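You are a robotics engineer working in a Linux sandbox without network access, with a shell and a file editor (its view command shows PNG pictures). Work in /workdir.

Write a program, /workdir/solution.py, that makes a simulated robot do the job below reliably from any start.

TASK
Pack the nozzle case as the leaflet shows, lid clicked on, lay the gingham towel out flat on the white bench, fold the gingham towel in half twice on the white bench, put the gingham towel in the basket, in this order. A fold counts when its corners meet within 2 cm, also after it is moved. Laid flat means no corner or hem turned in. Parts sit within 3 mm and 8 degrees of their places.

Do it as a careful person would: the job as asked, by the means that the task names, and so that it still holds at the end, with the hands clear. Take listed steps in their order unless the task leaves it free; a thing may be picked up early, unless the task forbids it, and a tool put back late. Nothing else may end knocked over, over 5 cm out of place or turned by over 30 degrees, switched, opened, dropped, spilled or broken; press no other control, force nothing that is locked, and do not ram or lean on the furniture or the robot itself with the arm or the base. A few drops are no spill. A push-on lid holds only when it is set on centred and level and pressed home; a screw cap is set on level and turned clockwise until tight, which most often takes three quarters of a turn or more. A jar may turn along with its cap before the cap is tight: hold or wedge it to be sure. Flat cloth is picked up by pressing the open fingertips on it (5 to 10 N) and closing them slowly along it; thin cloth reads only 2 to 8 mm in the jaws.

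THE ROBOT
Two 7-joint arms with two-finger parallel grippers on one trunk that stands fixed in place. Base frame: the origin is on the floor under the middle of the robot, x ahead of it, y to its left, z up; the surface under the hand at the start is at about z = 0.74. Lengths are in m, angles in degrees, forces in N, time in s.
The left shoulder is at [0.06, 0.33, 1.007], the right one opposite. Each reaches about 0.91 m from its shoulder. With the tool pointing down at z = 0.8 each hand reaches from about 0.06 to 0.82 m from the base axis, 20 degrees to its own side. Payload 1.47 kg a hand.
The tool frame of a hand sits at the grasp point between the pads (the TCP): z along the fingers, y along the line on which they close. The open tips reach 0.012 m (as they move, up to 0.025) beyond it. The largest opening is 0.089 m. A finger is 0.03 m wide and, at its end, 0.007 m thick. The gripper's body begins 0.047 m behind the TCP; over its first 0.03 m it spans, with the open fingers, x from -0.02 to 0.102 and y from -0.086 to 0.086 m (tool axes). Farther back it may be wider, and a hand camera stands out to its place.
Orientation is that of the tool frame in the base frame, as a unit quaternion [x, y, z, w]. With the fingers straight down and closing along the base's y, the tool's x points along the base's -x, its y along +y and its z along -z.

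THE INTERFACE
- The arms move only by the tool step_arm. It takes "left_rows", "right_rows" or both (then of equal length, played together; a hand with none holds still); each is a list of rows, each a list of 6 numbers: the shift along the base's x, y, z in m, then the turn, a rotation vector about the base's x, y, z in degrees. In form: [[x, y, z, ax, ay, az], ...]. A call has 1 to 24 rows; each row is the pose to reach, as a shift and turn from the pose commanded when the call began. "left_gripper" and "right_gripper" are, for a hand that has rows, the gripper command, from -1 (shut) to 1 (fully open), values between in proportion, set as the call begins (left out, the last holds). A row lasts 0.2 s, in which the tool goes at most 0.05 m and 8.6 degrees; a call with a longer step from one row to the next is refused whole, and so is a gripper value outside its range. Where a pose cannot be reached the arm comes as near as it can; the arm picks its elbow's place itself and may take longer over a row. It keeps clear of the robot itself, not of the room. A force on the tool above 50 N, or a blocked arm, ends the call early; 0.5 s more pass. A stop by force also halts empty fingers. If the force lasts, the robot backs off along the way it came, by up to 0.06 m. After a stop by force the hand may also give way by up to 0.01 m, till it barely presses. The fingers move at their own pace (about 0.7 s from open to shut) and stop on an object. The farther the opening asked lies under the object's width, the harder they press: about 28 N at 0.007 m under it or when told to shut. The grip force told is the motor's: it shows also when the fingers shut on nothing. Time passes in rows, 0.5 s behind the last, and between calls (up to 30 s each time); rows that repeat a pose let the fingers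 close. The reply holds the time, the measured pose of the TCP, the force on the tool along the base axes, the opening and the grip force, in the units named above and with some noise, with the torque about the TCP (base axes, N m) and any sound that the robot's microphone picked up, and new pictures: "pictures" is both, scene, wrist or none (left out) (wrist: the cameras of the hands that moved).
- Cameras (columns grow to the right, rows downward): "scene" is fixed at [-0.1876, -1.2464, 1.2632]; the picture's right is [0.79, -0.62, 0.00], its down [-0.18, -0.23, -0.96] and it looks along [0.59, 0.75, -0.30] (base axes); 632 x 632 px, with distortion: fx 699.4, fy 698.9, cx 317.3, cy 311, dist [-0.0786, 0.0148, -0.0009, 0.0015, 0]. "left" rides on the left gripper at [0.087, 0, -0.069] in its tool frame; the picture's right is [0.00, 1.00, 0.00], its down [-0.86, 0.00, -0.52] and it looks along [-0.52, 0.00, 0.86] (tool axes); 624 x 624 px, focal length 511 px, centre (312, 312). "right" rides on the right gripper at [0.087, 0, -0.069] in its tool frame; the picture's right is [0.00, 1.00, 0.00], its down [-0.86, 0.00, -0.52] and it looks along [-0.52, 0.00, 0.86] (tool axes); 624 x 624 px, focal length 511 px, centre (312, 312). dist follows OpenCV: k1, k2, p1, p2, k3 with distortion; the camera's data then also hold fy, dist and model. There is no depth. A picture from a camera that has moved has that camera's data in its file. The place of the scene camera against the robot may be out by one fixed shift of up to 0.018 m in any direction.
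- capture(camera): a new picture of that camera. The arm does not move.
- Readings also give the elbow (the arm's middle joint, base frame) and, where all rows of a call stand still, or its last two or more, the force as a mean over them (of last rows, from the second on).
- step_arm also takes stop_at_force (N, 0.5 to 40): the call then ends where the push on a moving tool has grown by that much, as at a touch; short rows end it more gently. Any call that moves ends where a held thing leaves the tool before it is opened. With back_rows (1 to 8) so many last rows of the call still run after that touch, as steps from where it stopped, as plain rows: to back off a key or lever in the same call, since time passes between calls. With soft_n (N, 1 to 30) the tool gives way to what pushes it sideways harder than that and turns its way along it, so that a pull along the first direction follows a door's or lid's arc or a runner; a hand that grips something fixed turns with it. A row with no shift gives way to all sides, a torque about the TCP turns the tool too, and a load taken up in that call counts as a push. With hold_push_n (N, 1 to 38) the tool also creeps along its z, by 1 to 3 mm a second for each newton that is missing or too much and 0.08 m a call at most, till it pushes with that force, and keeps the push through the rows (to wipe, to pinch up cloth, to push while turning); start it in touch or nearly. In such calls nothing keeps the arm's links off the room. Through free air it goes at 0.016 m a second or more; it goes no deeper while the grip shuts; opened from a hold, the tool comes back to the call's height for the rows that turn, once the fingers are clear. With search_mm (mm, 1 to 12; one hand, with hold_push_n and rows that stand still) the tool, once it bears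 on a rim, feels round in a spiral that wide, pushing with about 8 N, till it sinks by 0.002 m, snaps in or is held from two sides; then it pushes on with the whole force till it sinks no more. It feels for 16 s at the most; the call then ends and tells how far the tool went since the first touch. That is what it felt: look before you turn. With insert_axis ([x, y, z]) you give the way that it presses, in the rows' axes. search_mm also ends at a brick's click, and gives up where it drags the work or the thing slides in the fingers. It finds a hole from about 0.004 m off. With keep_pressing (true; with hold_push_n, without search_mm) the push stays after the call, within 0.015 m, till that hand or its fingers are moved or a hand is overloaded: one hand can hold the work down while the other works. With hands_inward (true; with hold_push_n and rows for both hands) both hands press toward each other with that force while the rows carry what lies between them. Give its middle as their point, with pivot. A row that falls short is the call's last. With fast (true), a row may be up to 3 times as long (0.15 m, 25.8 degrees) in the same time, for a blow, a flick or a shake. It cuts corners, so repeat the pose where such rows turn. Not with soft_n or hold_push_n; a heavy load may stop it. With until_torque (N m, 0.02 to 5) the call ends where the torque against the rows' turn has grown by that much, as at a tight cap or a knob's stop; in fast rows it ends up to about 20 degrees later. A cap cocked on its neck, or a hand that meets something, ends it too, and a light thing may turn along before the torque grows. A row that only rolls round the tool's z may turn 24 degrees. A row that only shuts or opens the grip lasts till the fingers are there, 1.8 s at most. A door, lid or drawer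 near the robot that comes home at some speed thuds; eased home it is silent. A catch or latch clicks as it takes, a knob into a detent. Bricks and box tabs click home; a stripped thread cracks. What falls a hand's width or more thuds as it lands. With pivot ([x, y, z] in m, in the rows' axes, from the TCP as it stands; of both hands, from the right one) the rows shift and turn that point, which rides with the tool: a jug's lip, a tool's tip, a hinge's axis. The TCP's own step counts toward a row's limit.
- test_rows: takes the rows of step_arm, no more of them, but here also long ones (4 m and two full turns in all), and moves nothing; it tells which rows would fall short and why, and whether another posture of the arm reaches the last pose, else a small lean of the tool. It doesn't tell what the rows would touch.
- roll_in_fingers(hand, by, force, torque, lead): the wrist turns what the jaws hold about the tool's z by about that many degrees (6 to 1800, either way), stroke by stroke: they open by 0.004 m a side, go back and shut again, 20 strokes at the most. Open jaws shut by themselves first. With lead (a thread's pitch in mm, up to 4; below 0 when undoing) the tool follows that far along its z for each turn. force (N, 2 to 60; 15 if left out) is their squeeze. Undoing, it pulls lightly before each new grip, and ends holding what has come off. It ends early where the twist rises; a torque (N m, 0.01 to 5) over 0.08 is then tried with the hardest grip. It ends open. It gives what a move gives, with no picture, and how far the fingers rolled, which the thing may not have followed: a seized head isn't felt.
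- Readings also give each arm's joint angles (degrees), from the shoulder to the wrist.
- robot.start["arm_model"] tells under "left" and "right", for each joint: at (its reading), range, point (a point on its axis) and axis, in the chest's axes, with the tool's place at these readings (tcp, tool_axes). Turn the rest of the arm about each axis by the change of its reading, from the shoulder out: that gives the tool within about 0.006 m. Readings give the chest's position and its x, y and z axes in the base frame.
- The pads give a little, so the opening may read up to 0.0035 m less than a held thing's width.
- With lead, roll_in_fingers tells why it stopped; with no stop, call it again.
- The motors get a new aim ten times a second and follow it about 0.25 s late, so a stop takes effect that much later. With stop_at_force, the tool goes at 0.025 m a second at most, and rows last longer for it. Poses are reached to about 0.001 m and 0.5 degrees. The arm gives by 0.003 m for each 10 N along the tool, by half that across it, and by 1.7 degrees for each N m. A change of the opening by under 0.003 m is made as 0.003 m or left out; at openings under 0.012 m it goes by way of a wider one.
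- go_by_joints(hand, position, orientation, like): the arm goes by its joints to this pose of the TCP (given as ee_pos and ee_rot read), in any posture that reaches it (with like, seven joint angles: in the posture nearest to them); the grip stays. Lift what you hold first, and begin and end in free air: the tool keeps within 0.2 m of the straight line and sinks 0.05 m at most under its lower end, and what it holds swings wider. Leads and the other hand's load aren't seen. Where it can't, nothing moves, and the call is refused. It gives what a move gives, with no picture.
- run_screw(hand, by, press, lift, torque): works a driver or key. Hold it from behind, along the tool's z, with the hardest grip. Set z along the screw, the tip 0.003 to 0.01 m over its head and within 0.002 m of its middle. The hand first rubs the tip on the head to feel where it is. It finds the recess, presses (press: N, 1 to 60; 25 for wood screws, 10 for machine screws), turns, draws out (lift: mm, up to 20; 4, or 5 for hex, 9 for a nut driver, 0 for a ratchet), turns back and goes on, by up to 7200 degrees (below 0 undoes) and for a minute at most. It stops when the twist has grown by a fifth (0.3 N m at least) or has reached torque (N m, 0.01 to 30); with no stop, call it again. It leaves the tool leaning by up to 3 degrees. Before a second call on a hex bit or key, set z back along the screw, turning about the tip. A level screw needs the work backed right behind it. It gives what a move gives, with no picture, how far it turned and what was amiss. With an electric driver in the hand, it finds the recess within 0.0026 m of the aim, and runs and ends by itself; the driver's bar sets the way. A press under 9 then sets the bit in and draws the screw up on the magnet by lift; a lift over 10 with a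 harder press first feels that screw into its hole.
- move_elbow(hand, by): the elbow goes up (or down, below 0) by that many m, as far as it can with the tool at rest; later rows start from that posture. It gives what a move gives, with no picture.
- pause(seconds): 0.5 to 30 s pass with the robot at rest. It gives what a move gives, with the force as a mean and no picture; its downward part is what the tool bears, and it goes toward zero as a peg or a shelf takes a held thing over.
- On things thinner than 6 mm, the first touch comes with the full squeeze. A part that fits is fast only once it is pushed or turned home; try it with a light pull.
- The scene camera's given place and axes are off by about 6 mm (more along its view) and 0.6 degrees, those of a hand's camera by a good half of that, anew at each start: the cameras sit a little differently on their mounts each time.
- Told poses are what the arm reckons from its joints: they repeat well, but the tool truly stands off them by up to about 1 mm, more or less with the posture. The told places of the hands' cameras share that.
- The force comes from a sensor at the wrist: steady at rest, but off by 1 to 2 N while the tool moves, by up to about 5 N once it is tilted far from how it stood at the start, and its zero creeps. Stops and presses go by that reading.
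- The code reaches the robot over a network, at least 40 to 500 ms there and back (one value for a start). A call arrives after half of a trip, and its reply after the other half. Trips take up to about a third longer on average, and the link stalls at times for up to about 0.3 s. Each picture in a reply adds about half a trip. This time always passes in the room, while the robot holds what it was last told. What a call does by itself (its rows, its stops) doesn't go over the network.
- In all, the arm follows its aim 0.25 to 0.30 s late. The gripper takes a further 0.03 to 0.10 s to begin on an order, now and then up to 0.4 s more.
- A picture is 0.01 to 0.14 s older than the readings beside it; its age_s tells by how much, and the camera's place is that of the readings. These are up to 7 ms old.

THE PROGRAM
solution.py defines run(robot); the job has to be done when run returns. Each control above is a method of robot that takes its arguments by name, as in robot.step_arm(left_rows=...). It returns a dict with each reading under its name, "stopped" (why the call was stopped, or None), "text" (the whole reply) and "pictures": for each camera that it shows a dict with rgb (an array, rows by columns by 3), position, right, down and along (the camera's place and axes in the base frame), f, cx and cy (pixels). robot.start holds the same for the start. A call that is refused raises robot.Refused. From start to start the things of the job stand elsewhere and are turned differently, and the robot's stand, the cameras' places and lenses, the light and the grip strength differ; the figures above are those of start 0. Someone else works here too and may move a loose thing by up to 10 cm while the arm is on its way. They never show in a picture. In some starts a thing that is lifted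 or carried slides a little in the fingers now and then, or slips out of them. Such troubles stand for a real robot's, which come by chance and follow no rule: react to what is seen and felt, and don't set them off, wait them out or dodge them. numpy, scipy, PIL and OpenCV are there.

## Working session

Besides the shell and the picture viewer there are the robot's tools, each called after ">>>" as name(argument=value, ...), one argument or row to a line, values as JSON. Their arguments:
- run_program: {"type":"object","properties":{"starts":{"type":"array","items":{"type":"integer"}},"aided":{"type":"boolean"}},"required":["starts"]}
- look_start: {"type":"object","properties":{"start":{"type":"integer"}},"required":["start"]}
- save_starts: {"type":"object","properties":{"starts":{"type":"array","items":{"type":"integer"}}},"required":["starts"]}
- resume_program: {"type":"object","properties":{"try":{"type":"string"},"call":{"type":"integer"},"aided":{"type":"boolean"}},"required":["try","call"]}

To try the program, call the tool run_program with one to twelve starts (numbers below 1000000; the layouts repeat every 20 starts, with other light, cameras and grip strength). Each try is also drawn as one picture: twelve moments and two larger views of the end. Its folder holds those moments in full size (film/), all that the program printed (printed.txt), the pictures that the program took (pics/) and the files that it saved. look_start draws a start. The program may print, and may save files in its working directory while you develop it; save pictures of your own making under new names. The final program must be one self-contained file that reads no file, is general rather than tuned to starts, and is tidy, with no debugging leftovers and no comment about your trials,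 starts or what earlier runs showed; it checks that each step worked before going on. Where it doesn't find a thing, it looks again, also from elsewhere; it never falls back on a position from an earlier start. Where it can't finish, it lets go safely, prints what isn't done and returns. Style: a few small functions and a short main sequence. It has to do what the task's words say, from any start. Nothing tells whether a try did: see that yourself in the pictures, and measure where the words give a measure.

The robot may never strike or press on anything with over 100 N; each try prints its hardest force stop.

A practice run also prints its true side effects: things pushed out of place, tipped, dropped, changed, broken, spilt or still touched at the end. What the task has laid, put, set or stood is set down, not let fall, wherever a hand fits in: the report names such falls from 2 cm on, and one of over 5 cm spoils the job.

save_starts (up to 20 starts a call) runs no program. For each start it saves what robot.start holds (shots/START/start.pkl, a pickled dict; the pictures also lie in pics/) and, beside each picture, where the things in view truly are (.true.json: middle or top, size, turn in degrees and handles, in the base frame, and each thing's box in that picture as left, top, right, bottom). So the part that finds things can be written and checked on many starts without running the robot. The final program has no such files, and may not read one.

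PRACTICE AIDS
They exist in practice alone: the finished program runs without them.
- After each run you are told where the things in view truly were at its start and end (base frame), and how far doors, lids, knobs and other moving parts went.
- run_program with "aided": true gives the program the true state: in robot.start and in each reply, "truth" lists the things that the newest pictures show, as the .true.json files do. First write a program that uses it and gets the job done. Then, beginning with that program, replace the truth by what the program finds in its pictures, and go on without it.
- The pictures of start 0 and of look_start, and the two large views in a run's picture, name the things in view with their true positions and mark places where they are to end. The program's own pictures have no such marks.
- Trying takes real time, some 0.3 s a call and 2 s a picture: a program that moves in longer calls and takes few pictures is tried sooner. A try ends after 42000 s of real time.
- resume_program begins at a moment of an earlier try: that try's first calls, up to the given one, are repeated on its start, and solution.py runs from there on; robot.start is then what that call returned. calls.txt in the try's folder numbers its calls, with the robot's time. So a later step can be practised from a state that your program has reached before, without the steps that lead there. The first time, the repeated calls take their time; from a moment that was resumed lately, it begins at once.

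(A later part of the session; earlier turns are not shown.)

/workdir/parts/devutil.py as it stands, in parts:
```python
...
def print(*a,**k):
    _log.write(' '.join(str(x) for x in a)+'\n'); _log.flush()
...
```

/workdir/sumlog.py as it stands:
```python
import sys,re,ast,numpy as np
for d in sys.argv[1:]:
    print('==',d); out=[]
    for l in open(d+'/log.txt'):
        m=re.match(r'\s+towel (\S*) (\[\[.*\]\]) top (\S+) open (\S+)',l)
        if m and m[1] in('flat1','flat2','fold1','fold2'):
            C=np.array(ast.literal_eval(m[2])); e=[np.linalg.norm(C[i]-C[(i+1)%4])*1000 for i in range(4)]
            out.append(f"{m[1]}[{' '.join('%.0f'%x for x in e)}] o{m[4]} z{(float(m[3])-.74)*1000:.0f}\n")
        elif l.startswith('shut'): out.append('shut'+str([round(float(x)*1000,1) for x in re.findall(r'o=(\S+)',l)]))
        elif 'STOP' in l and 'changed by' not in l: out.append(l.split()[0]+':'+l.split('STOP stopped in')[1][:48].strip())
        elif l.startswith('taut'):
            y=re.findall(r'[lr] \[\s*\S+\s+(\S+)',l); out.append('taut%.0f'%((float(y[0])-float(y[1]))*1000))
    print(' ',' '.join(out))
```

View /workdir/v/a.png

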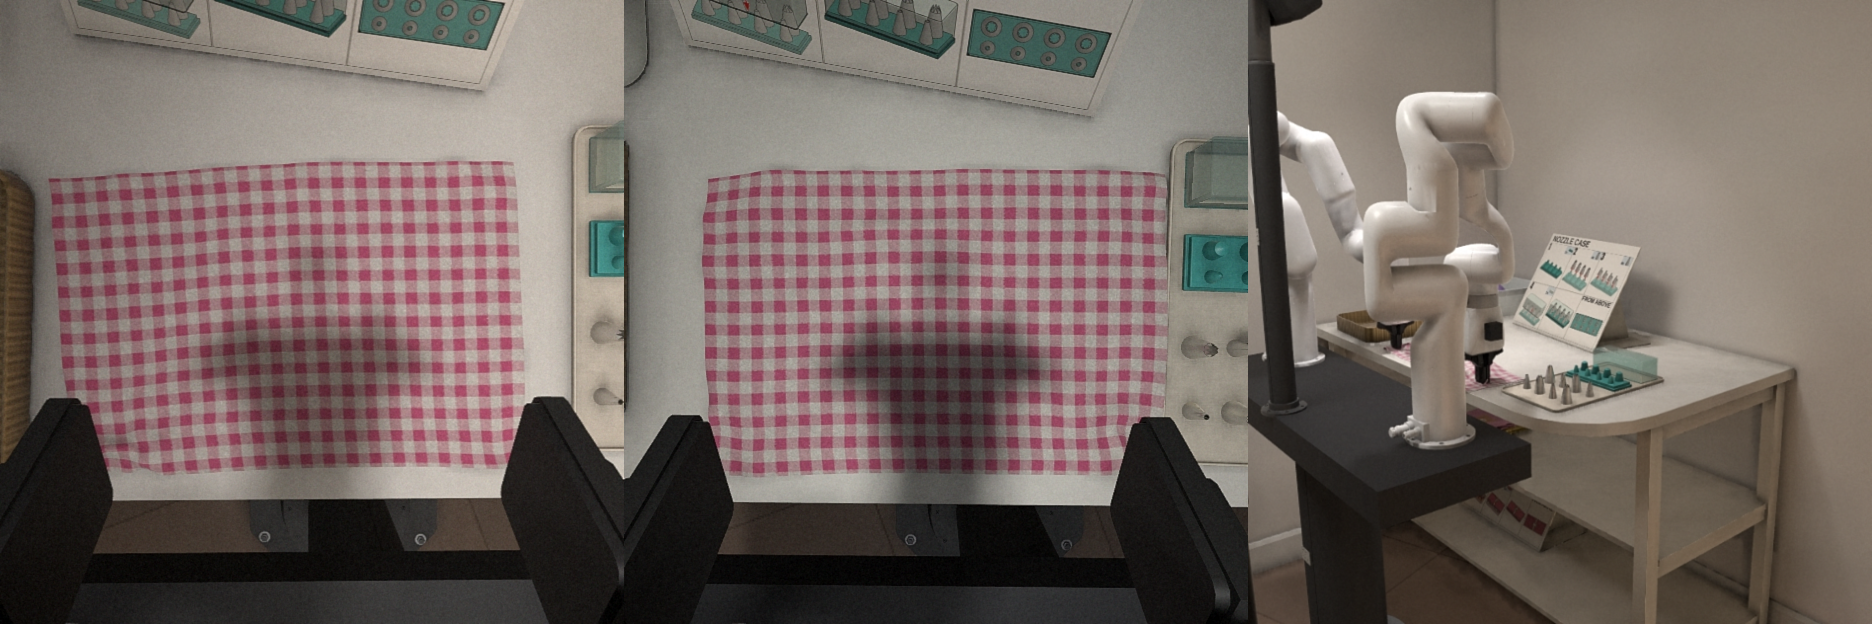

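```bash
cd /workdir
cat > parts/view.py <<'E'


class View:
    """One picture of a hand camera; offset corrects the camera's place on its mount."""

    def __init__(self, picture, offset=(0, 0, 0)):
        self.rgb = picture["rgb"].astype(np.float32)
        self.axes = np.array([picture["right"], picture["down"], picture["along"]])
        self.position = np.array(picture["position"]) + np.asarray(offset) @ self.axes
        self.f, self.centre = picture["f"], np.array([picture["cx"], picture["cy"]]) - 0.5

    def project(self, points):
        local = (np.asarray(points) - self.position) @ self.axes.T
        return self.f * local[..., :2] / np.maximum(local[..., 2:], 1e-3) + self.centre

    def on_plane(self, pixels, z):
        pixels = np.asarray(pixels, float)
        rays = np.concatenate([(pixels - self.centre) / self.f, np.ones(pixels.shape[:-1] + (1,))], -1) @ self.axes
        return self.position[:2] + rays[..., :2] * (z - self.position[2]) / np.minimum(rays[..., 2:], -1e-3)
E
python3 - <<'E'
import cv2,numpy as np,pickle
exec(open('parts/motion.py').read()); exec(open('parts/view.py').read())
ims=[]
for s,h in((3,'left'),(1,'right'),(8,'right')):
    d=pickle.load(open(f'shots/{s}/start.pkl','rb')); p=d['pictures'][h]; v=View(p)
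    R=Rotation.from_quat(d[h+'_ee_rot']); t=np.array(d[h+'_ee_pos'])
    im=((p['rgb']/255.)**0.5*255).astype(np.uint8)[...,::-1]; im=cv2.resize(im,None,fx=2.5,fy=2.5,interpolation=cv2.INTER_CUBIC)
    for x,y,z in [(0.015,-0.0444,0.012),(-0.015,-0.0444,0.012),(0.015,-0.0514,0.012),(-0.015,-0.0444,-0.01),(0.015,-0.0514,-0.01)]:
        q=(v.project(t+R.apply([x,y,z]))+.5)*2.5; cv2.circle(im,tuple(int(k) for k in q),3,(0,0,255),-1)
    ims.append(im[950:,:420]); print(R.inv().apply(v.position-t), R.inv().apply(v.axes))
cv2.imwrite('v/a.png',np.hstack(ims))
E
```

```text
[ 8.66612265e-02  1.00000000e-04 -6.94734612e-02] [[-8.02598397e-04  1.00000000e+00 -1.29839740e-03]
 [-8.56633688e-01 -1.40000000e-03 -5.15987766e-01]
 [-5.15987766e-01  7.00000000e-04  8.56633688e-01]]
[ 0.08583743  0.00093743 -0.06862673] [[ 6.00598799e-04  1.00000060e+00  7.01201198e-04]
 [-8.55064489e-01  7.35510729e-04 -5.18610729e-01]
 [-5.18611166e-01 -3.11165578e-04  8.55065578e-01]]
[ 0.08800116  0.0005616  -0.06879884] [[ 6.00003200e-04  1.00000320e+00 -1.99996800e-04]
 [-8.55901854e-01  4.46203708e-04 -5.17201854e-01]
 [-5.17198277e-01  5.22596555e-04  8.55901723e-01]]
```

View /workdir/v/a.png

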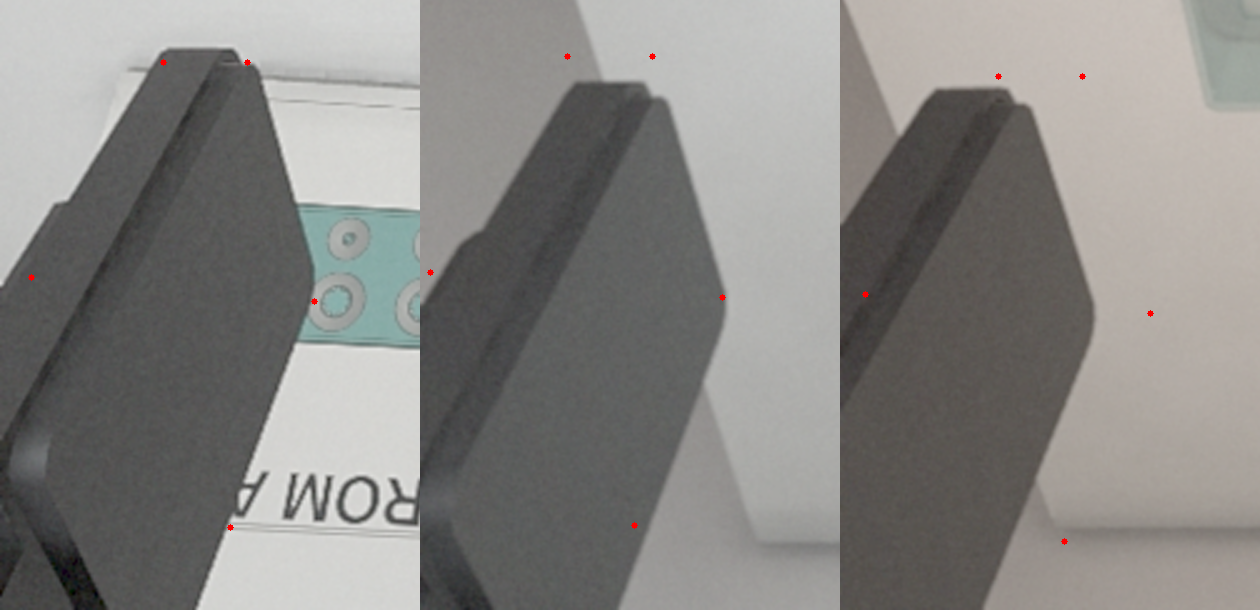

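>>> save_starts(
  starts=[20,21,22,23,24,25,26,27,28,29,30,31,32,33,34,35,36,37,38,39],
)

```text
shots/20: start.pkl, pics/000_scene.true.json, pics/000_right.true.json, pics/000_left.true.json
shots/21: start.pkl, pics/000_scene.true.json, pics/000_right.true.json, pics/000_left.true.json
shots/22: start.pkl, pics/000_scene.true.json, pics/000_right.true.json, pics/000_left.true.json
shots/23: start.pkl, pics/000_scene.true.json, pics/000_right.true.json, pics/000_left.true.json
shots/24: start.pkl, pics/000_scene.true.json, pics/000_right.true.json, pics/000_left.true.json
shots/25: start.pkl, pics/000_scene.true.json, pics/000_right.true.json, pics/000_left.true.json
shots/26: start.pkl, pics/000_scene.true.json, pics/000_right.true.json, pics/000_left.true.json
shots/27: start.pkl, pics/000_scene.true.json, pics/000_right.true.json, pics/000_left.true.json
shots/28: start.pkl, pics/000_scene.true.json, pics/000_right.true.json, pics/000_left.true.json
shots/29: start.pkl, pics/000_scene.true.json, pics/000_right.true.json, pics/000_left.true.json
shots/30: start.pkl, pics/000_scene.true.json, pics/000_right.true.json, pics/000_left.true.json
shots/31: start.pkl, pics/000_scene.true.json, pics/000_right.true.json, pics/000_left.true.json
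shots/32: start.pkl, pics/000_scene.true.json, pics/000_right.true.json, pics/000_left.true.json
shots/33: start.pkl, pics/000_scene.true.json, pics/000_right.true.json, pics/000_left.true.json
shots/34: start.pkl, pics/000_scene.true.json, pics/000_right.true.json, pics/000_left.true.json
shots/35: start.pkl, pics/000_scene.true.json, pics/000_right.true.json, pics/000_left.true.json
shots/36: start.pkl, pics/000_scene.true.json, pics/000_right.true.json, pics/000_left.true.json
shots/37: start.pkl, pics/000_scene.true.json, pics/000_right.true.json, pics/000_left.true.json
shots/38: start.pkl, pics/000_scene.true.json, pics/000_right.true.json, pics/000_left.true.json
shots/39: start.pkl, pics/000_scene.true.json, pics/000_right.true.json, pics/000_left.true.json
```

```bash
cd /workdir && ls && cat parts/motion.py parts/devutil.py parts/view.py
```

```text
exp1.py
exp2.py
exp3.py
mont.py
parts
pics
runs
shots
solution.py
start0
sumlog.py
v
import numpy as np
import cv2
from scipy.spatial.transform import Rotation

BENCH = 0.74
MAX_OPEN = 0.089
HANDS = ("left", "right")


def unit(angle):
    return np.array([np.cos(np.radians(angle)), np.sin(np.radians(angle))])


def heading(v):
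    return np.degrees(np.arctan2(v[1], v[0]))


def wrap(angle, period=360.0, about=0.0):
    return about + (angle - about + period / 2) % period - period / 2


def pose(xy, z, yaw, pitch=0.0, roll=0.0):
    """Tool pose; the camera faces towards yaw, and a pitch of -31 makes it look straight down."""
    return np.array([xy[0], xy[1], z, yaw, pitch, roll], float)


def rotation(p):
    return Rotation.from_euler("ZYX", [p[3], -p[4], p[5]], degrees=True) * Rotation.from_quat([0, 1, 0, 0])


def tip_reach(opening):
    """How far the fingertips stand beyond the TCP at this opening."""
    return np.sqrt(0.055 ** 2 - (opening / 2 - 0.009) ** 2) - 0.030


class Arms:
    """Absolute poses on top of the robot's relative rows."""

    def __init__(self, robot):
        self.robot, self.last = robot, robot.start
        self.aim = {}
        for hand in HANDS:
            wrist = self.last[hand + "_joint angles"][6]
            self.aim[hand] = pose((0, 0), 0, 180 - wrist if hand == "right" else 180 + wrist)
            self.aim[hand] = self.measured(hand)

    def measured(self, hand):
        turn = Rotation.from_quat(self.last[hand + "_ee_rot"]) * Rotation.from_quat([0, 1, 0, 0]).inv()
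        yaw, pitch, roll = turn.as_euler("ZYX", degrees=True)
        return np.r_[self.last[hand + "_ee_pos"], wrap(yaw, about=self.aim[hand][3]), -pitch, roll]

    def opening(self, hand):
        return self.last[hand + "_opening"]

    def force(self, hand):
        return np.array(self.last[hand + "_contact_force"])

    def play(self, rows, width=None, **options):
        """Plays equally long lists of poses; returns why it stopped early, if it did."""
        for first in range(0, len(next(iter(rows.values()))), 24):
            call = dict(options)
            for hand, poses in rows.items():
                aim, part = self.aim[hand], poses[first:first + 24]
                call[hand + "_rows"] = [
                    np.r_[p[:3] - aim[:3], (rotation(p) * rotation(aim).inv()).as_rotvec(degrees=True)].tolist()
                    for p in part]
                self.aim[hand] = part[-1].copy()
                if width is not None:
                    call[hand + "_gripper"] = float(np.clip(2 * width / MAX_OPEN - 1, -1, 1))
            self.last = self.robot.step_arm(**call)
            for hand in rows:
                now = self.measured(hand)
                if self.last["stopped"] or "hold_push_n" in options:
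                    self.aim[hand] = now
            if self.last["stopped"]:
                return self.last["stopped"]

    def move(self, paths, step=0.048, rest=0, **options):
        """Moves one or both hands in straight lines through a pose or a list of poses."""
        ways = {hand: np.vstack([self.aim[hand], path]) for hand, path in paths.items()}
        rows = {hand: [] for hand in ways}
        for leg in range(1, len(next(iter(ways.values())))):
            spans = [way[leg] - way[leg - 1] for way in ways.values()]
            count = max(max(np.linalg.norm(s[:3]) / step, np.linalg.norm(s[3:]) / 8) for s in spans)
            for hand, way in ways.items():
                rows[hand] += list(np.linspace(way[leg - 1], way[leg], max(int(np.ceil(count)), 1) + 1)[1:])
        return self.play({hand: r + r[-1:] * rest for hand, r in rows.items()}, **options)

    def shift(self, hands, by, **options):
        return self.move({hand: self.aim[hand] + np.r_[by, 0, 0, 0] for hand in hands}, **options)

    def hold(self, hands, rows=1, **options):
        return self.play({hand: [self.aim[hand]] * rows for hand in hands}, **options)
import pickle, os, time
np.set_printoptions(precision=4, suppress=True, linewidth=200)
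START=int(os.getcwd().split('start')[-1].split('_')[0]) if 'start' in os.getcwd() else -1
T0=time.time()
_log=open('log.txt','a')
def print(*a,**k):
    _log.write(' '.join(str(x) for x in a)+'\n'); _log.flush()
_n=[0]
def snap(a,cam,tag=''):
    r=a.robot.capture(camera=cam); _n[0]+=1
    p=dict(r['pictures'][cam]); p['truth']=r.get('truth'); p['last']={k:v for k,v in a.last.items() if k not in('pictures','truth','text','arm_model')}
    name=f'{_n[0]:03d}_{cam}_{tag}'
    cv2.imwrite(name+'.png',p['rgb'][...,::-1]); q=dict(p); q.pop('rgb'); pickle.dump(q,open(name+'.pkl','wb'))
    return p
def things(p,name): return [t for t in p['truth'] if t['name']==name]
def say(a,tag,hands=HANDS):
    l=a.last
    print(f"{tag} t={l['time_s']} real={time.time()-T0:.0f}", *[f"| {h[0]} {np.array(l[h+'_ee_pos'])} F{l[h+'_contact_force']} o={l[h+'_opening']}" for h in hands], '| STOP '+l['stopped'][:70] if l['stopped'] else '', *[x for x in l['text'].split('\n') if not x.startswith(('left','right','chest','time','stopped'))], flush=True)
def towel(p,tag=''):
    t=things(p,'gingham towel')
    if t: print('   towel',tag,t[0]['own_corners'],'top',t[0]['top_z'],'open',t[0]['lies_open'], {k:v for k,v in t[0].items() if k not in ('name','centre','corners','own_corners','top_z','lies_open')},flush=True); return np.array(t[0]['own_corners'])


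class View:
    """One picture of a hand camera; offset corrects the camera's place on its mount."""

    def __init__(self, picture, offset=(0, 0, 0)):
        self.rgb = picture["rgb"].astype(np.float32)
        self.axes = np.array([picture["right"], picture["down"], picture["along"]])
        self.position = np.array(picture["position"]) + np.asarray(offset) @ self.axes
        self.f, self.centre = picture["f"], np.array([picture["cx"], picture["cy"]]) - 0.5

    def project(self, points):
        local = (np.asarray(points) - self.position) @ self.axes.T
        return self.f * local[..., :2] / np.maximum(local[..., 2:], 1e-3) + self.centre

    def on_plane(self, pixels, z):
        pixels = np.asarray(pixels, float)
        rays = np.concatenate([(pixels - self.centre) / self.f, np.ones(pixels.shape[:-1] + (1,))], -1) @ self.axes
        return self.position[:2] + rays[..., :2] * (z - self.position[2]) / np.minimum(rays[..., 2:], -1e-3)
```

```bash
cd /workdir && cat exp2.py && cat exp3.py && cat mont.py sumlog.py
```

```text
exec(open('/workdir/parts/motion.py').read()); exec(open('/workdir/parts/devutil.py').read())
R=('right',)
def nozzles(a,T):
    case=[t for t in T if t['name']=='nozzle case'][0]; c=np.array(case['centre'][:2])
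    a.move({'right':pose(c+[-0.08,0],1.0,180,-31)},rest=1); say(a,'survey',R); p=snap(a,'right','survey')
    for yaw in (90,270):
        a.move({'right':pose(c+0.03*unit(yaw),0.90,yaw,-15)},rest=1); p=snap(a,'right','cal')
    a.move({'right':pose(c+[-0.06,0],0.90,180,-25)},rest=1); p=snap(a,'right','cal')
    known={}
    def upd(p):
        for n in ('nozzle case','nozzle case lid'):
            if things(p,n): known[n]=things(p,n)[0]
    upd({'truth':T})
    for kind,off,zg,w in (('large',0.013,0.778,0.034),('small',-0.014,0.776,0.028)):
        for k in range(4):
            p=snap(a,'scene','s') if False else p
            upd(p)
            N=[np.array(t['centre']) for t in things(p,kind+' piping nozzle') if t['foot_top_z'][0]<0.75]
            if not N:
                a.move({'right':pose(c+[-0.08,0],1.0,180,-31)},rest=1); p=snap(a,'right','survey')
                N=[np.array(t['centre']) for t in things(p,kind+' piping nozzle') if t['foot_top_z'][0]<0.75]
            n=max(N,key=lambda q:q[0]); yaw=known['nozzle case']['yaw']+270
            a.move({'right':pose(n,0.835,yaw)},width=w); p=snap(a,'right','hover')
            N=[np.array(t['centre']) for t in things(p,kind+' piping nozzle') if t['foot_top_z'][0]<0.75]
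            m=min(N,key=lambda q:np.linalg.norm(q-n))
            if np.linalg.norm(m-n)>0.002: print('nozzle moved',n,m); a.move({'right':pose(m,0.835,yaw)}); n=m
            a.move({'right':pose(n,zg,yaw)}); a.hold(R,width=0); say(a,'grip',R)
            def peg():
                cs=known['nozzle case']; u=unit(cs['yaw']+90); return np.array(cs['centre'][:2])+off*u+(0.057-0.038*k)*unit(cs['yaw']+180)
            g=peg(); zc=zg+0.06
            a.move({'right':[pose(n,zc,yaw),pose(g,zc,yaw)]}); say(a,'carry',R); p=snap(a,'right','carry'); upd(p)
            print('   held',[ (np.round(np.array(t['centre'])-a.last['right_ee_pos'],4),t['tilt']) for t in things(p,kind+' piping nozzle') if t['centre'][2]>0.79 or t['tilt']>2])
            if np.linalg.norm(peg()-g)>0.002: print('case moved'); g=peg(); yaw=known['nozzle case']['yaw']+270; a.move({'right':pose(g,zc,yaw)})
            a.move({'right':pose(g,zg+0.036,yaw)})
            a.move({'right':pose(g,zg+0.008,yaw)},step=0.005,stop_at_force=3); say(a,'seat',R)
            a.hold(R,width=a.opening('right')+0.007)
            a.move({'right':pose(g,0.85,yaw)}); p=snap(a,'right','after')
            print('   seated',[ (np.round(np.array(t['centre'])-[*g,0],4),t['tilt']) for t in things(p,kind+' piping nozzle') if np.linalg.norm(t['centre'][:2]-g)<0.015])
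    a.move({'right':pose(c+[-0.02,0],0.93,180,-31)},rest=1,width=0.089); p=snap(a,'right','packed'); upd(p)
    lid=known['nozzle case lid']; l=np.array(lid['centre'][:2]); yaw=lid['yaw']+180
    a.move({'right':pose(l,0.87,yaw)},rest=1); p=snap(a,'right','lidhover'); upd(p)
    lid=known['nozzle case lid']; l=np.array(lid['centre'][:2]); yaw=lid['yaw']+180
    a.move({'right':[pose(l,0.83,yaw),pose(l,0.79,yaw)]},width=0.075); a.hold(R,width=0); say(a,'lidgrip',R); snap(a,'right','lidgrip')
    cs=known['nozzle case']; c=np.array(cs['centre'][:2]); y2=cs['yaw']+180
    a.move({'right':[pose(l,0.855,yaw),pose(c,0.855,y2)]},rest=1); say(a,'lidcarry',R); p=snap(a,'right','lidcarry'); upd(p); print(known)
    cs=known['nozzle case']; c=np.array(cs['centre'][:2])+{0:[0,0],1:[0.0015,0],2:[0,0.002],3:[0,0],4:[-0.001,-0.001],5:[0,0]}[START%20%6]; y2=cs['yaw']+180
    a.move({'right':pose(c,0.812,y2)},step=0.02,rest=1); say(a,'lidnear',R); snap(a,'right','lidnear')
    a.move({'right':pose(c,0.785,y2)},step=0.003,stop_at_force=4); say(a,'lidtouch',R); p=snap(a,'right','lidtouch'); print(things(p,'nozzle case lid'),things(p,'nozzle case'))
    for f in (10,20,30,38):
        a.hold(R,rows=6,hold_push_n=f); say(a,f'push{f}',R)
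        if 'click' in a.last['text']: break
    p=snap(a,'right','lidpush'); print(things(p,'nozzle case lid'),things(p,'nozzle case'))
    a.hold(R,width=0.08); a.move({'right':pose(c,0.88,y2)}); p=snap(a,'right','lidafter'); print(things(p,'nozzle case lid'),things(p,'nozzle case'))
    a.move({'right':pose(c+[-0.03,0],0.85,180,0)}); p=snap(a,'right','lidside')
def pinch(a,hands,push=6):
    a.hold(hands,rows=4,hold_push_n=push); say(a,'push')
    a.hold(hands,rows=4,hold_push_n=push,width=0); say(a,'shut')
def cloth(a,T,v):
    tw=[t for t in T if t['name']=='gingham towel'][0]; C=np.array(tw['own_corners']); m=np.array(tw['centre'][:2])
    bench=[t for t in T if t['name']=='white bench'][0]['top']; front=bench[0]-0.34; yc=bench[1]-0.02
    def top(tag):
        a.move({'left':pose((front+0.17,yc+0.03),1.16,180,-31),'right':pose((front+0.15,yc-0.33),1.0,180)},rest=1,width=0.089); say(a,'top'); p=snap(a,'left',tag); return towel(p,tag)
    C=top('start')
    YL,YR=[(270,90),(180,180),(225,135)][v%3]
    pl=C[3,:2]+[0.004,-0.004]; pr=C[2,:2]+[0.008,0.008]
    a.move({'left':pose(pl,0.84,YL),'right':pose(pr,0.84,YR)},width=0.04)
    a.move({'left':pose(pl,0.769,YL),'right':pose(pr,0.769,YR)})
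    pinch(a,HANDS)
    x=front+0.2
    def both(x,z,w,yl=None): return {'left':pose((x,yc+w/2),z,YL),'right':pose((x,yc-w/2),z,YR)}
    a.move({'left':[pose(pl,0.85,YL),both(x,1.12,0.32)['left']],'right':[pose(pr,0.85,YR),both(x,1.12,0.32)['right']]},rest=2); say(a,'up'); towel(snap(a,'scene','up'))
    a.move(both(x,1.12,0.46),step=0.01,stop_at_force=3); say(a,'taut'); towel(snap(a,'scene','taut')); snap(a,'right','taut')
    w=a.aim['left'][1]-a.aim['right'][1]-0.008
    xs=front+0.35
    path=[both(xs,1.12,w),both(xs,1.05,w),both(xs-0.12,0.93,w),both(front+0.07,0.80,w),both(front+0.03,0.772,w)]
    a.move({h:[q[h] for q in path] for h in HANDS},step=0.03); say(a,'laid'); towel(snap(a,'scene','laid'))
    a.hold(HANDS,width=0.035); a.shift(HANDS,(0,0,0.08))
    top('flat')
def run(robot):
    a=Arms(robot); T=robot.start['truth']; print(a.aim)
    if START<100: nozzles(a,T)
    else: cloth(a,T,START%100)
    say(a,'end')
exec(open('/workdir/parts/motion.py').read()); exec(open('/workdir/parts/devutil.py').read())
def pinch(a,spots,width,push=6):
    H=tuple(spots)
    a.move({h:pose(p,0.83,y) for h,(p,y) in spots.items()},width=width)
    a.move({h:pose(p,0.769,y) for h,(p,y) in spots.items()})
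    a.hold(H,rows=3,hold_push_n=push)
    a.hold(H,rows=4,hold_push_n=push,width=0); say(a,'shut')
def rel(a,C):
    if C is None: return
    for h in HANDS:
        d=C-np.array(a.last[h+'_ee_pos']); i=np.argmin(np.linalg.norm(d,axis=1)); print('      ',h,'nearest corner',i,d[i])
def run(robot):
    a=Arms(robot); T=robot.start['truth']; v=START%100
    bench=[t for t in T if t['name']=='white bench'][0]['top']; front=bench[0]-0.34; yc=bench[1]-0.02
    def top(tag):
        a.move({'left':pose((front+0.15,yc+0.01),1.16,180,-31),'right':pose((front+0.15,yc-0.33),0.95,180)},rest=1,width=0.089); say(a,'top'); p=snap(a,'left',tag); return towel(p,tag)
    def spread(inset,YL,YR):
        def both(x,z,w): return {'left':pose((x,yc+w/2),z,YL),'right':pose((x,yc-w/2),z,YR)}
        x=front+0.25; w=np.linalg.norm(a.aim['left'][:2]-a.aim['right'][:2])
        r=a.move({h:[a.aim[h]+[0,0,0.06,0,0,0],both(x,1.11,w-0.01)[h]] for h in HANDS}); say(a,'up')
        if r: return
        a.move(both(x,1.11,0.46),step=0.01,stop_at_force=2); say(a,'taut'); rel(a,towel(snap(a,'scene','taut')))
        w=a.aim['left'][1]-a.aim['right'][1]-0.008
        xs=front+0.37
        path=[both(xs,1.09,w),both(xs-0.01,1.04,w),both(xs-0.13,0.93,w),both(front+0.08,0.80,w),both(front+0.03+inset,0.772,w)]
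        a.move({h:[q[h] for q in path] for h in HANDS},step=0.035); say(a,'laid')
        a.hold(HANDS,width=0.035); a.shift(HANDS,(0,0,0.06))
        return True
    C=top('start')
    pinch(a,{'left':(C[3,:2]+[0.004,-0.004],180),'right':(C[2,:2]+[0.008,0.008],180)},0.04)
    spread(0.02,180,180)
    C=top('flat1')
    along,across,width,yl=[(0.02,0.022,0.03,90),(0.018,0.006,0.04,90),(0.016,0.016,0.04,225),(0.012,0.018,0.04,180)][v%4]
    def spots(cl,cr,other,yl):
        e=(cl-cr)/np.linalg.norm(cl-cr); n=np.array([e[1],-e[0]]); n*=np.sign(n@(other-cl)); t=heading(e)-90
        return {'left':(cl-e*along+n*across,yl+t),'right':(cr+e*along+n*across,360-yl+t)}
    pinch(a,spots(C[3,:2],C[2,:2],C[0,:2],yl),width)
    if not spread(across,yl,360-yl): top('fail'); return
    C=top('flat2')
    yf=135 if yl==225 else yl
    S=spots(C[0,:2],C[1,:2],C[3,:2],yf); E=spots(C[3,:2],C[2,:2],C[0,:2],yf)
    pinch(a,S,width)
    def arc(h,p,q,y0,y1,H,zend):
        return [pose(p+(q-p)*s,z,y0+(y1-y0)*s) for s,z in ((0.03,0.785),(0.42,0.766+H),(0.55,0.766+H),(0.97,zend+0.012),(1,zend))]
    r=a.move({h:arc(h,S[h][0],E[h][0],S[h][1],E[h][1],0.11,0.772) for h in HANDS},step=0.03); say(a,'fold1'); rel(a,towel(snap(a,'scene','fold1held')))
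    a.hold(HANDS,width=0.03); a.shift(HANDS,(0,0,0.06))
    C=top('fold1')
    L=(C[0,:2]+C[3,:2])/2; Rr=(C[1,:2]+C[2,:2])/2; e=(L-Rr)/np.linalg.norm(L-Rr); n=np.array([e[1],-e[0]])
    ins,w2,mid=[(0.025,0.035,0.07),(0.006,0.04,0.07),(0.015,0.05,0.055)][v//4%3]
    p=L-e*ins+n*mid; q=Rr+e*ins+n*mid; y=heading(e)+90
    pinch(a,{'left':(p,y)},w2)
    r=a.move({'left':arc('left',p,q,y,y,0.16,0.776)},step=0.03); say(a,'fold2'); rel(a,towel(snap(a,'scene','fold2held')))
    a.hold(('left',),width=0.03); a.shift(('left',),(0,0,0.06))
    C=top('fold2')
    m=(L+Rr)/2+n*0.075
    if v%2: p=m-e*0.018; sgn=1
    else: p=C[:,:2].mean(0)+n*0.06+e*0.012; sgn=-1
    pinch(a,{'left':(p,y)},0.05)
    a.move({'left':[pose(p,0.80,y),pose(p-sgn*e*0.1,0.95,y),pose(p-sgn*e*0.1,1.04,y)]},step=0.035); say(a,'lifted'); towel(snap(a,'scene','lifted'))
    a.move({'left':pose((front+0.2,yc+0.2),1.04,y)})
    pic=snap(a,'left','b'); B=things(pic,'basket') or things(snap(a,'scene','b'),'basket') or [t for t in T if t['name']=='basket']
    if not B: return
    b=np.array(B[0].get('top',B[0].get('centre'))[:2]); u=unit(B[0]['yaw']+90); y=B[0]['yaw']+180+(0 if sgn<0 else 180)
    a.move({'left':[pose(b+u*0.13,1.03,y),pose(b+u*0.12,0.97,y),pose(b+u*0.02,0.88,y),pose(b-u*0.085,0.785,y)]},step=0.03); say(a,'inbasket'); towel(snap(a,'scene','in'))
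    a.hold(('left',),width=0.035); a.shift(('left',),(0,0,0.08))
    a.move({'left':pose(b,1.05,180,-31)},width=0.089,rest=1); towel(snap(a,'left','end'))
    say(a,'end')
import sys, cv2, numpy as np
def mont(files, out, cols=3, size=None):
    ims=[cv2.imread(f) if isinstance(f,str) else f for f in files]
    h=size or max(i.shape[0] for i in ims)
    ims=[cv2.resize(i,(int(round(i.shape[1]*h/i.shape[0])),h),interpolation=cv2.INTER_AREA) for i in ims]
    w=max(i.shape[1] for i in ims)
    ims=[np.pad(i,((0,0),(0,w-i.shape[1]),(0,0))) for i in ims]
    while len(ims)%cols: ims.append(np.zeros_like(ims[0]))
    cv2.imwrite(out,np.vstack([np.hstack(ims[i:i+cols]) for i in range(0,len(ims),cols)]))
if __name__=='__main__':
    mont(sys.argv[4:],sys.argv[1],int(sys.argv[2]),int(sys.argv[3]) or None)
import sys,re,ast,numpy as np
for d in sys.argv[1:]:
    print('==',d); out=[]
    for l in open(d+'/log.txt'):
        m=re.match(r'\s+towel (\S*) (\[\[.*\]\]) top (\S+) open (\S+)',l)
        if m and m[1] in('flat1','flat2','fold1','fold2'):
            C=np.array(ast.literal_eval(m[2])); e=[np.linalg.norm(C[i]-C[(i+1)%4])*1000 for i in range(4)]
            out.append(f"{m[1]}[{' '.join('%.0f'%x for x in e)}] o{m[4]} z{(float(m[3])-.74)*1000:.0f}\n")
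        elif l.startswith('shut'): out.append('shut'+str([round(float(x)*1000,1) for x in re.findall(r'o=(\S+)',l)]))
        elif 'STOP' in l and 'changed by' not in l: out.append(l.split()[0]+':'+l.split('STOP stopped in')[1][:48].strip())
        elif l.startswith('taut'):
            y=re.findall(r'[lr] \[\s*\S+\s+(\S+)',l); out.append('taut%.0f'%((float(y[0])-float(y[1]))*1000))
    print(' ',' '.join(out))
```

```bash
cd /workdir && ls runs runs/004_start0 runs/005_start100 v | head -150 && python3 mont.py v/a.png 3 624 start0/pics/000_scene.png start0/pics/000_right.png start0/pics/000_left.png
```

```text
runs:
002_start3
003_start3
003_start8
004_start0
004_start1
004_start103
004_start107
004_start114
004_start14
004_start17
004_start2
004_start3
005_start100
005_start101
005_start102
005_start103
005_start104
005_start105
005_start106
005_start107
005_start108
005_start109
005_start110
005_start111

runs/004_start0:
001_right_survey.pkl
001_right_survey.png
002_right_cal.pkl
002_right_cal.png
003_right_cal.pkl
003_right_cal.png
004_right_cal.pkl
004_right_cal.png
005_right_hover.pkl
005_right_hover.png
006_right_carry.pkl
006_right_carry.png
007_right_after.pkl
007_right_after.png
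008_right_hover.pkl
008_right_hover.png
009_right_carry.pkl
009_right_carry.png
010_right_after.pkl
010_right_after.png
011_right_hover.pkl
011_right_hover.png
012_right_carry.pkl
012_right_carry.png
013_right_after.pkl
013_right_after.png
014_right_hover.pkl
014_right_hover.png
015_right_carry.pkl
015_right_carry.png
016_right_after.pkl
016_right_after.png
017_right_hover.pkl
017_right_hover.png
018_right_carry.pkl
018_right_carry.png
019_right_after.pkl
019_right_after.png
020_right_hover.pkl
020_right_hover.png
021_right_carry.pkl
021_right_carry.png
022_right_after.pkl
022_right_after.png
023_right_hover.pkl
023_right_hover.png
024_right_carry.pkl
024_right_carry.png
025_right_after.pkl
025_right_after.png
026_right_hover.pkl
026_right_hover.png
027_right_carry.pkl
027_right_carry.png
028_right_after.pkl
028_right_after.png
029_right_packed.pkl
029_right_packed.png
030_right_lidhover.pkl
030_right_lidhover.png
031_right_lidgrip.pkl
031_right_lidgrip.png
032_right_lidcarry.pkl
032_right_lidcarry.png
033_right_lidnear.pkl
033_right_lidnear.png
034_right_lidtouch.pkl
034_right_lidtouch.png
035_right_lidpush.pkl
035_right_lidpush.png
036_right_lidafter.pkl
036_right_lidafter.png
037_right_lidside.pkl
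037_right_lidside.png
calls.txt
film
film.png
pics
printed.txt
solution.py

runs/005_start100:
001_left_start.pkl
001_left_start.png
002_scene_taut.pkl
002_scene_taut.png
003_left_flat1.pkl
003_left_flat1.png
004_scene_taut.pkl
004_scene_taut.png
005_left_flat2.pkl
005_left_flat2.png
006_scene_fold1held.pkl
006_scene_fold1held.png
007_left_fold1.pkl
007_left_fold1.png
008_scene_fold2held.pkl
008_scene_fold2held.png
009_left_fold2.pkl
009_left_fold2.png
010_scene_lifted.pkl
010_scene_lifted.png
011_left_b.pkl
011_left_b.png
012_scene_in.pkl
012_scene_in.png
013_left_end.pkl
013_left_end.png
calls.txt
film
film.png
log.txt
pics
printed.txt
solution.py

v:
a.png
b.png
```

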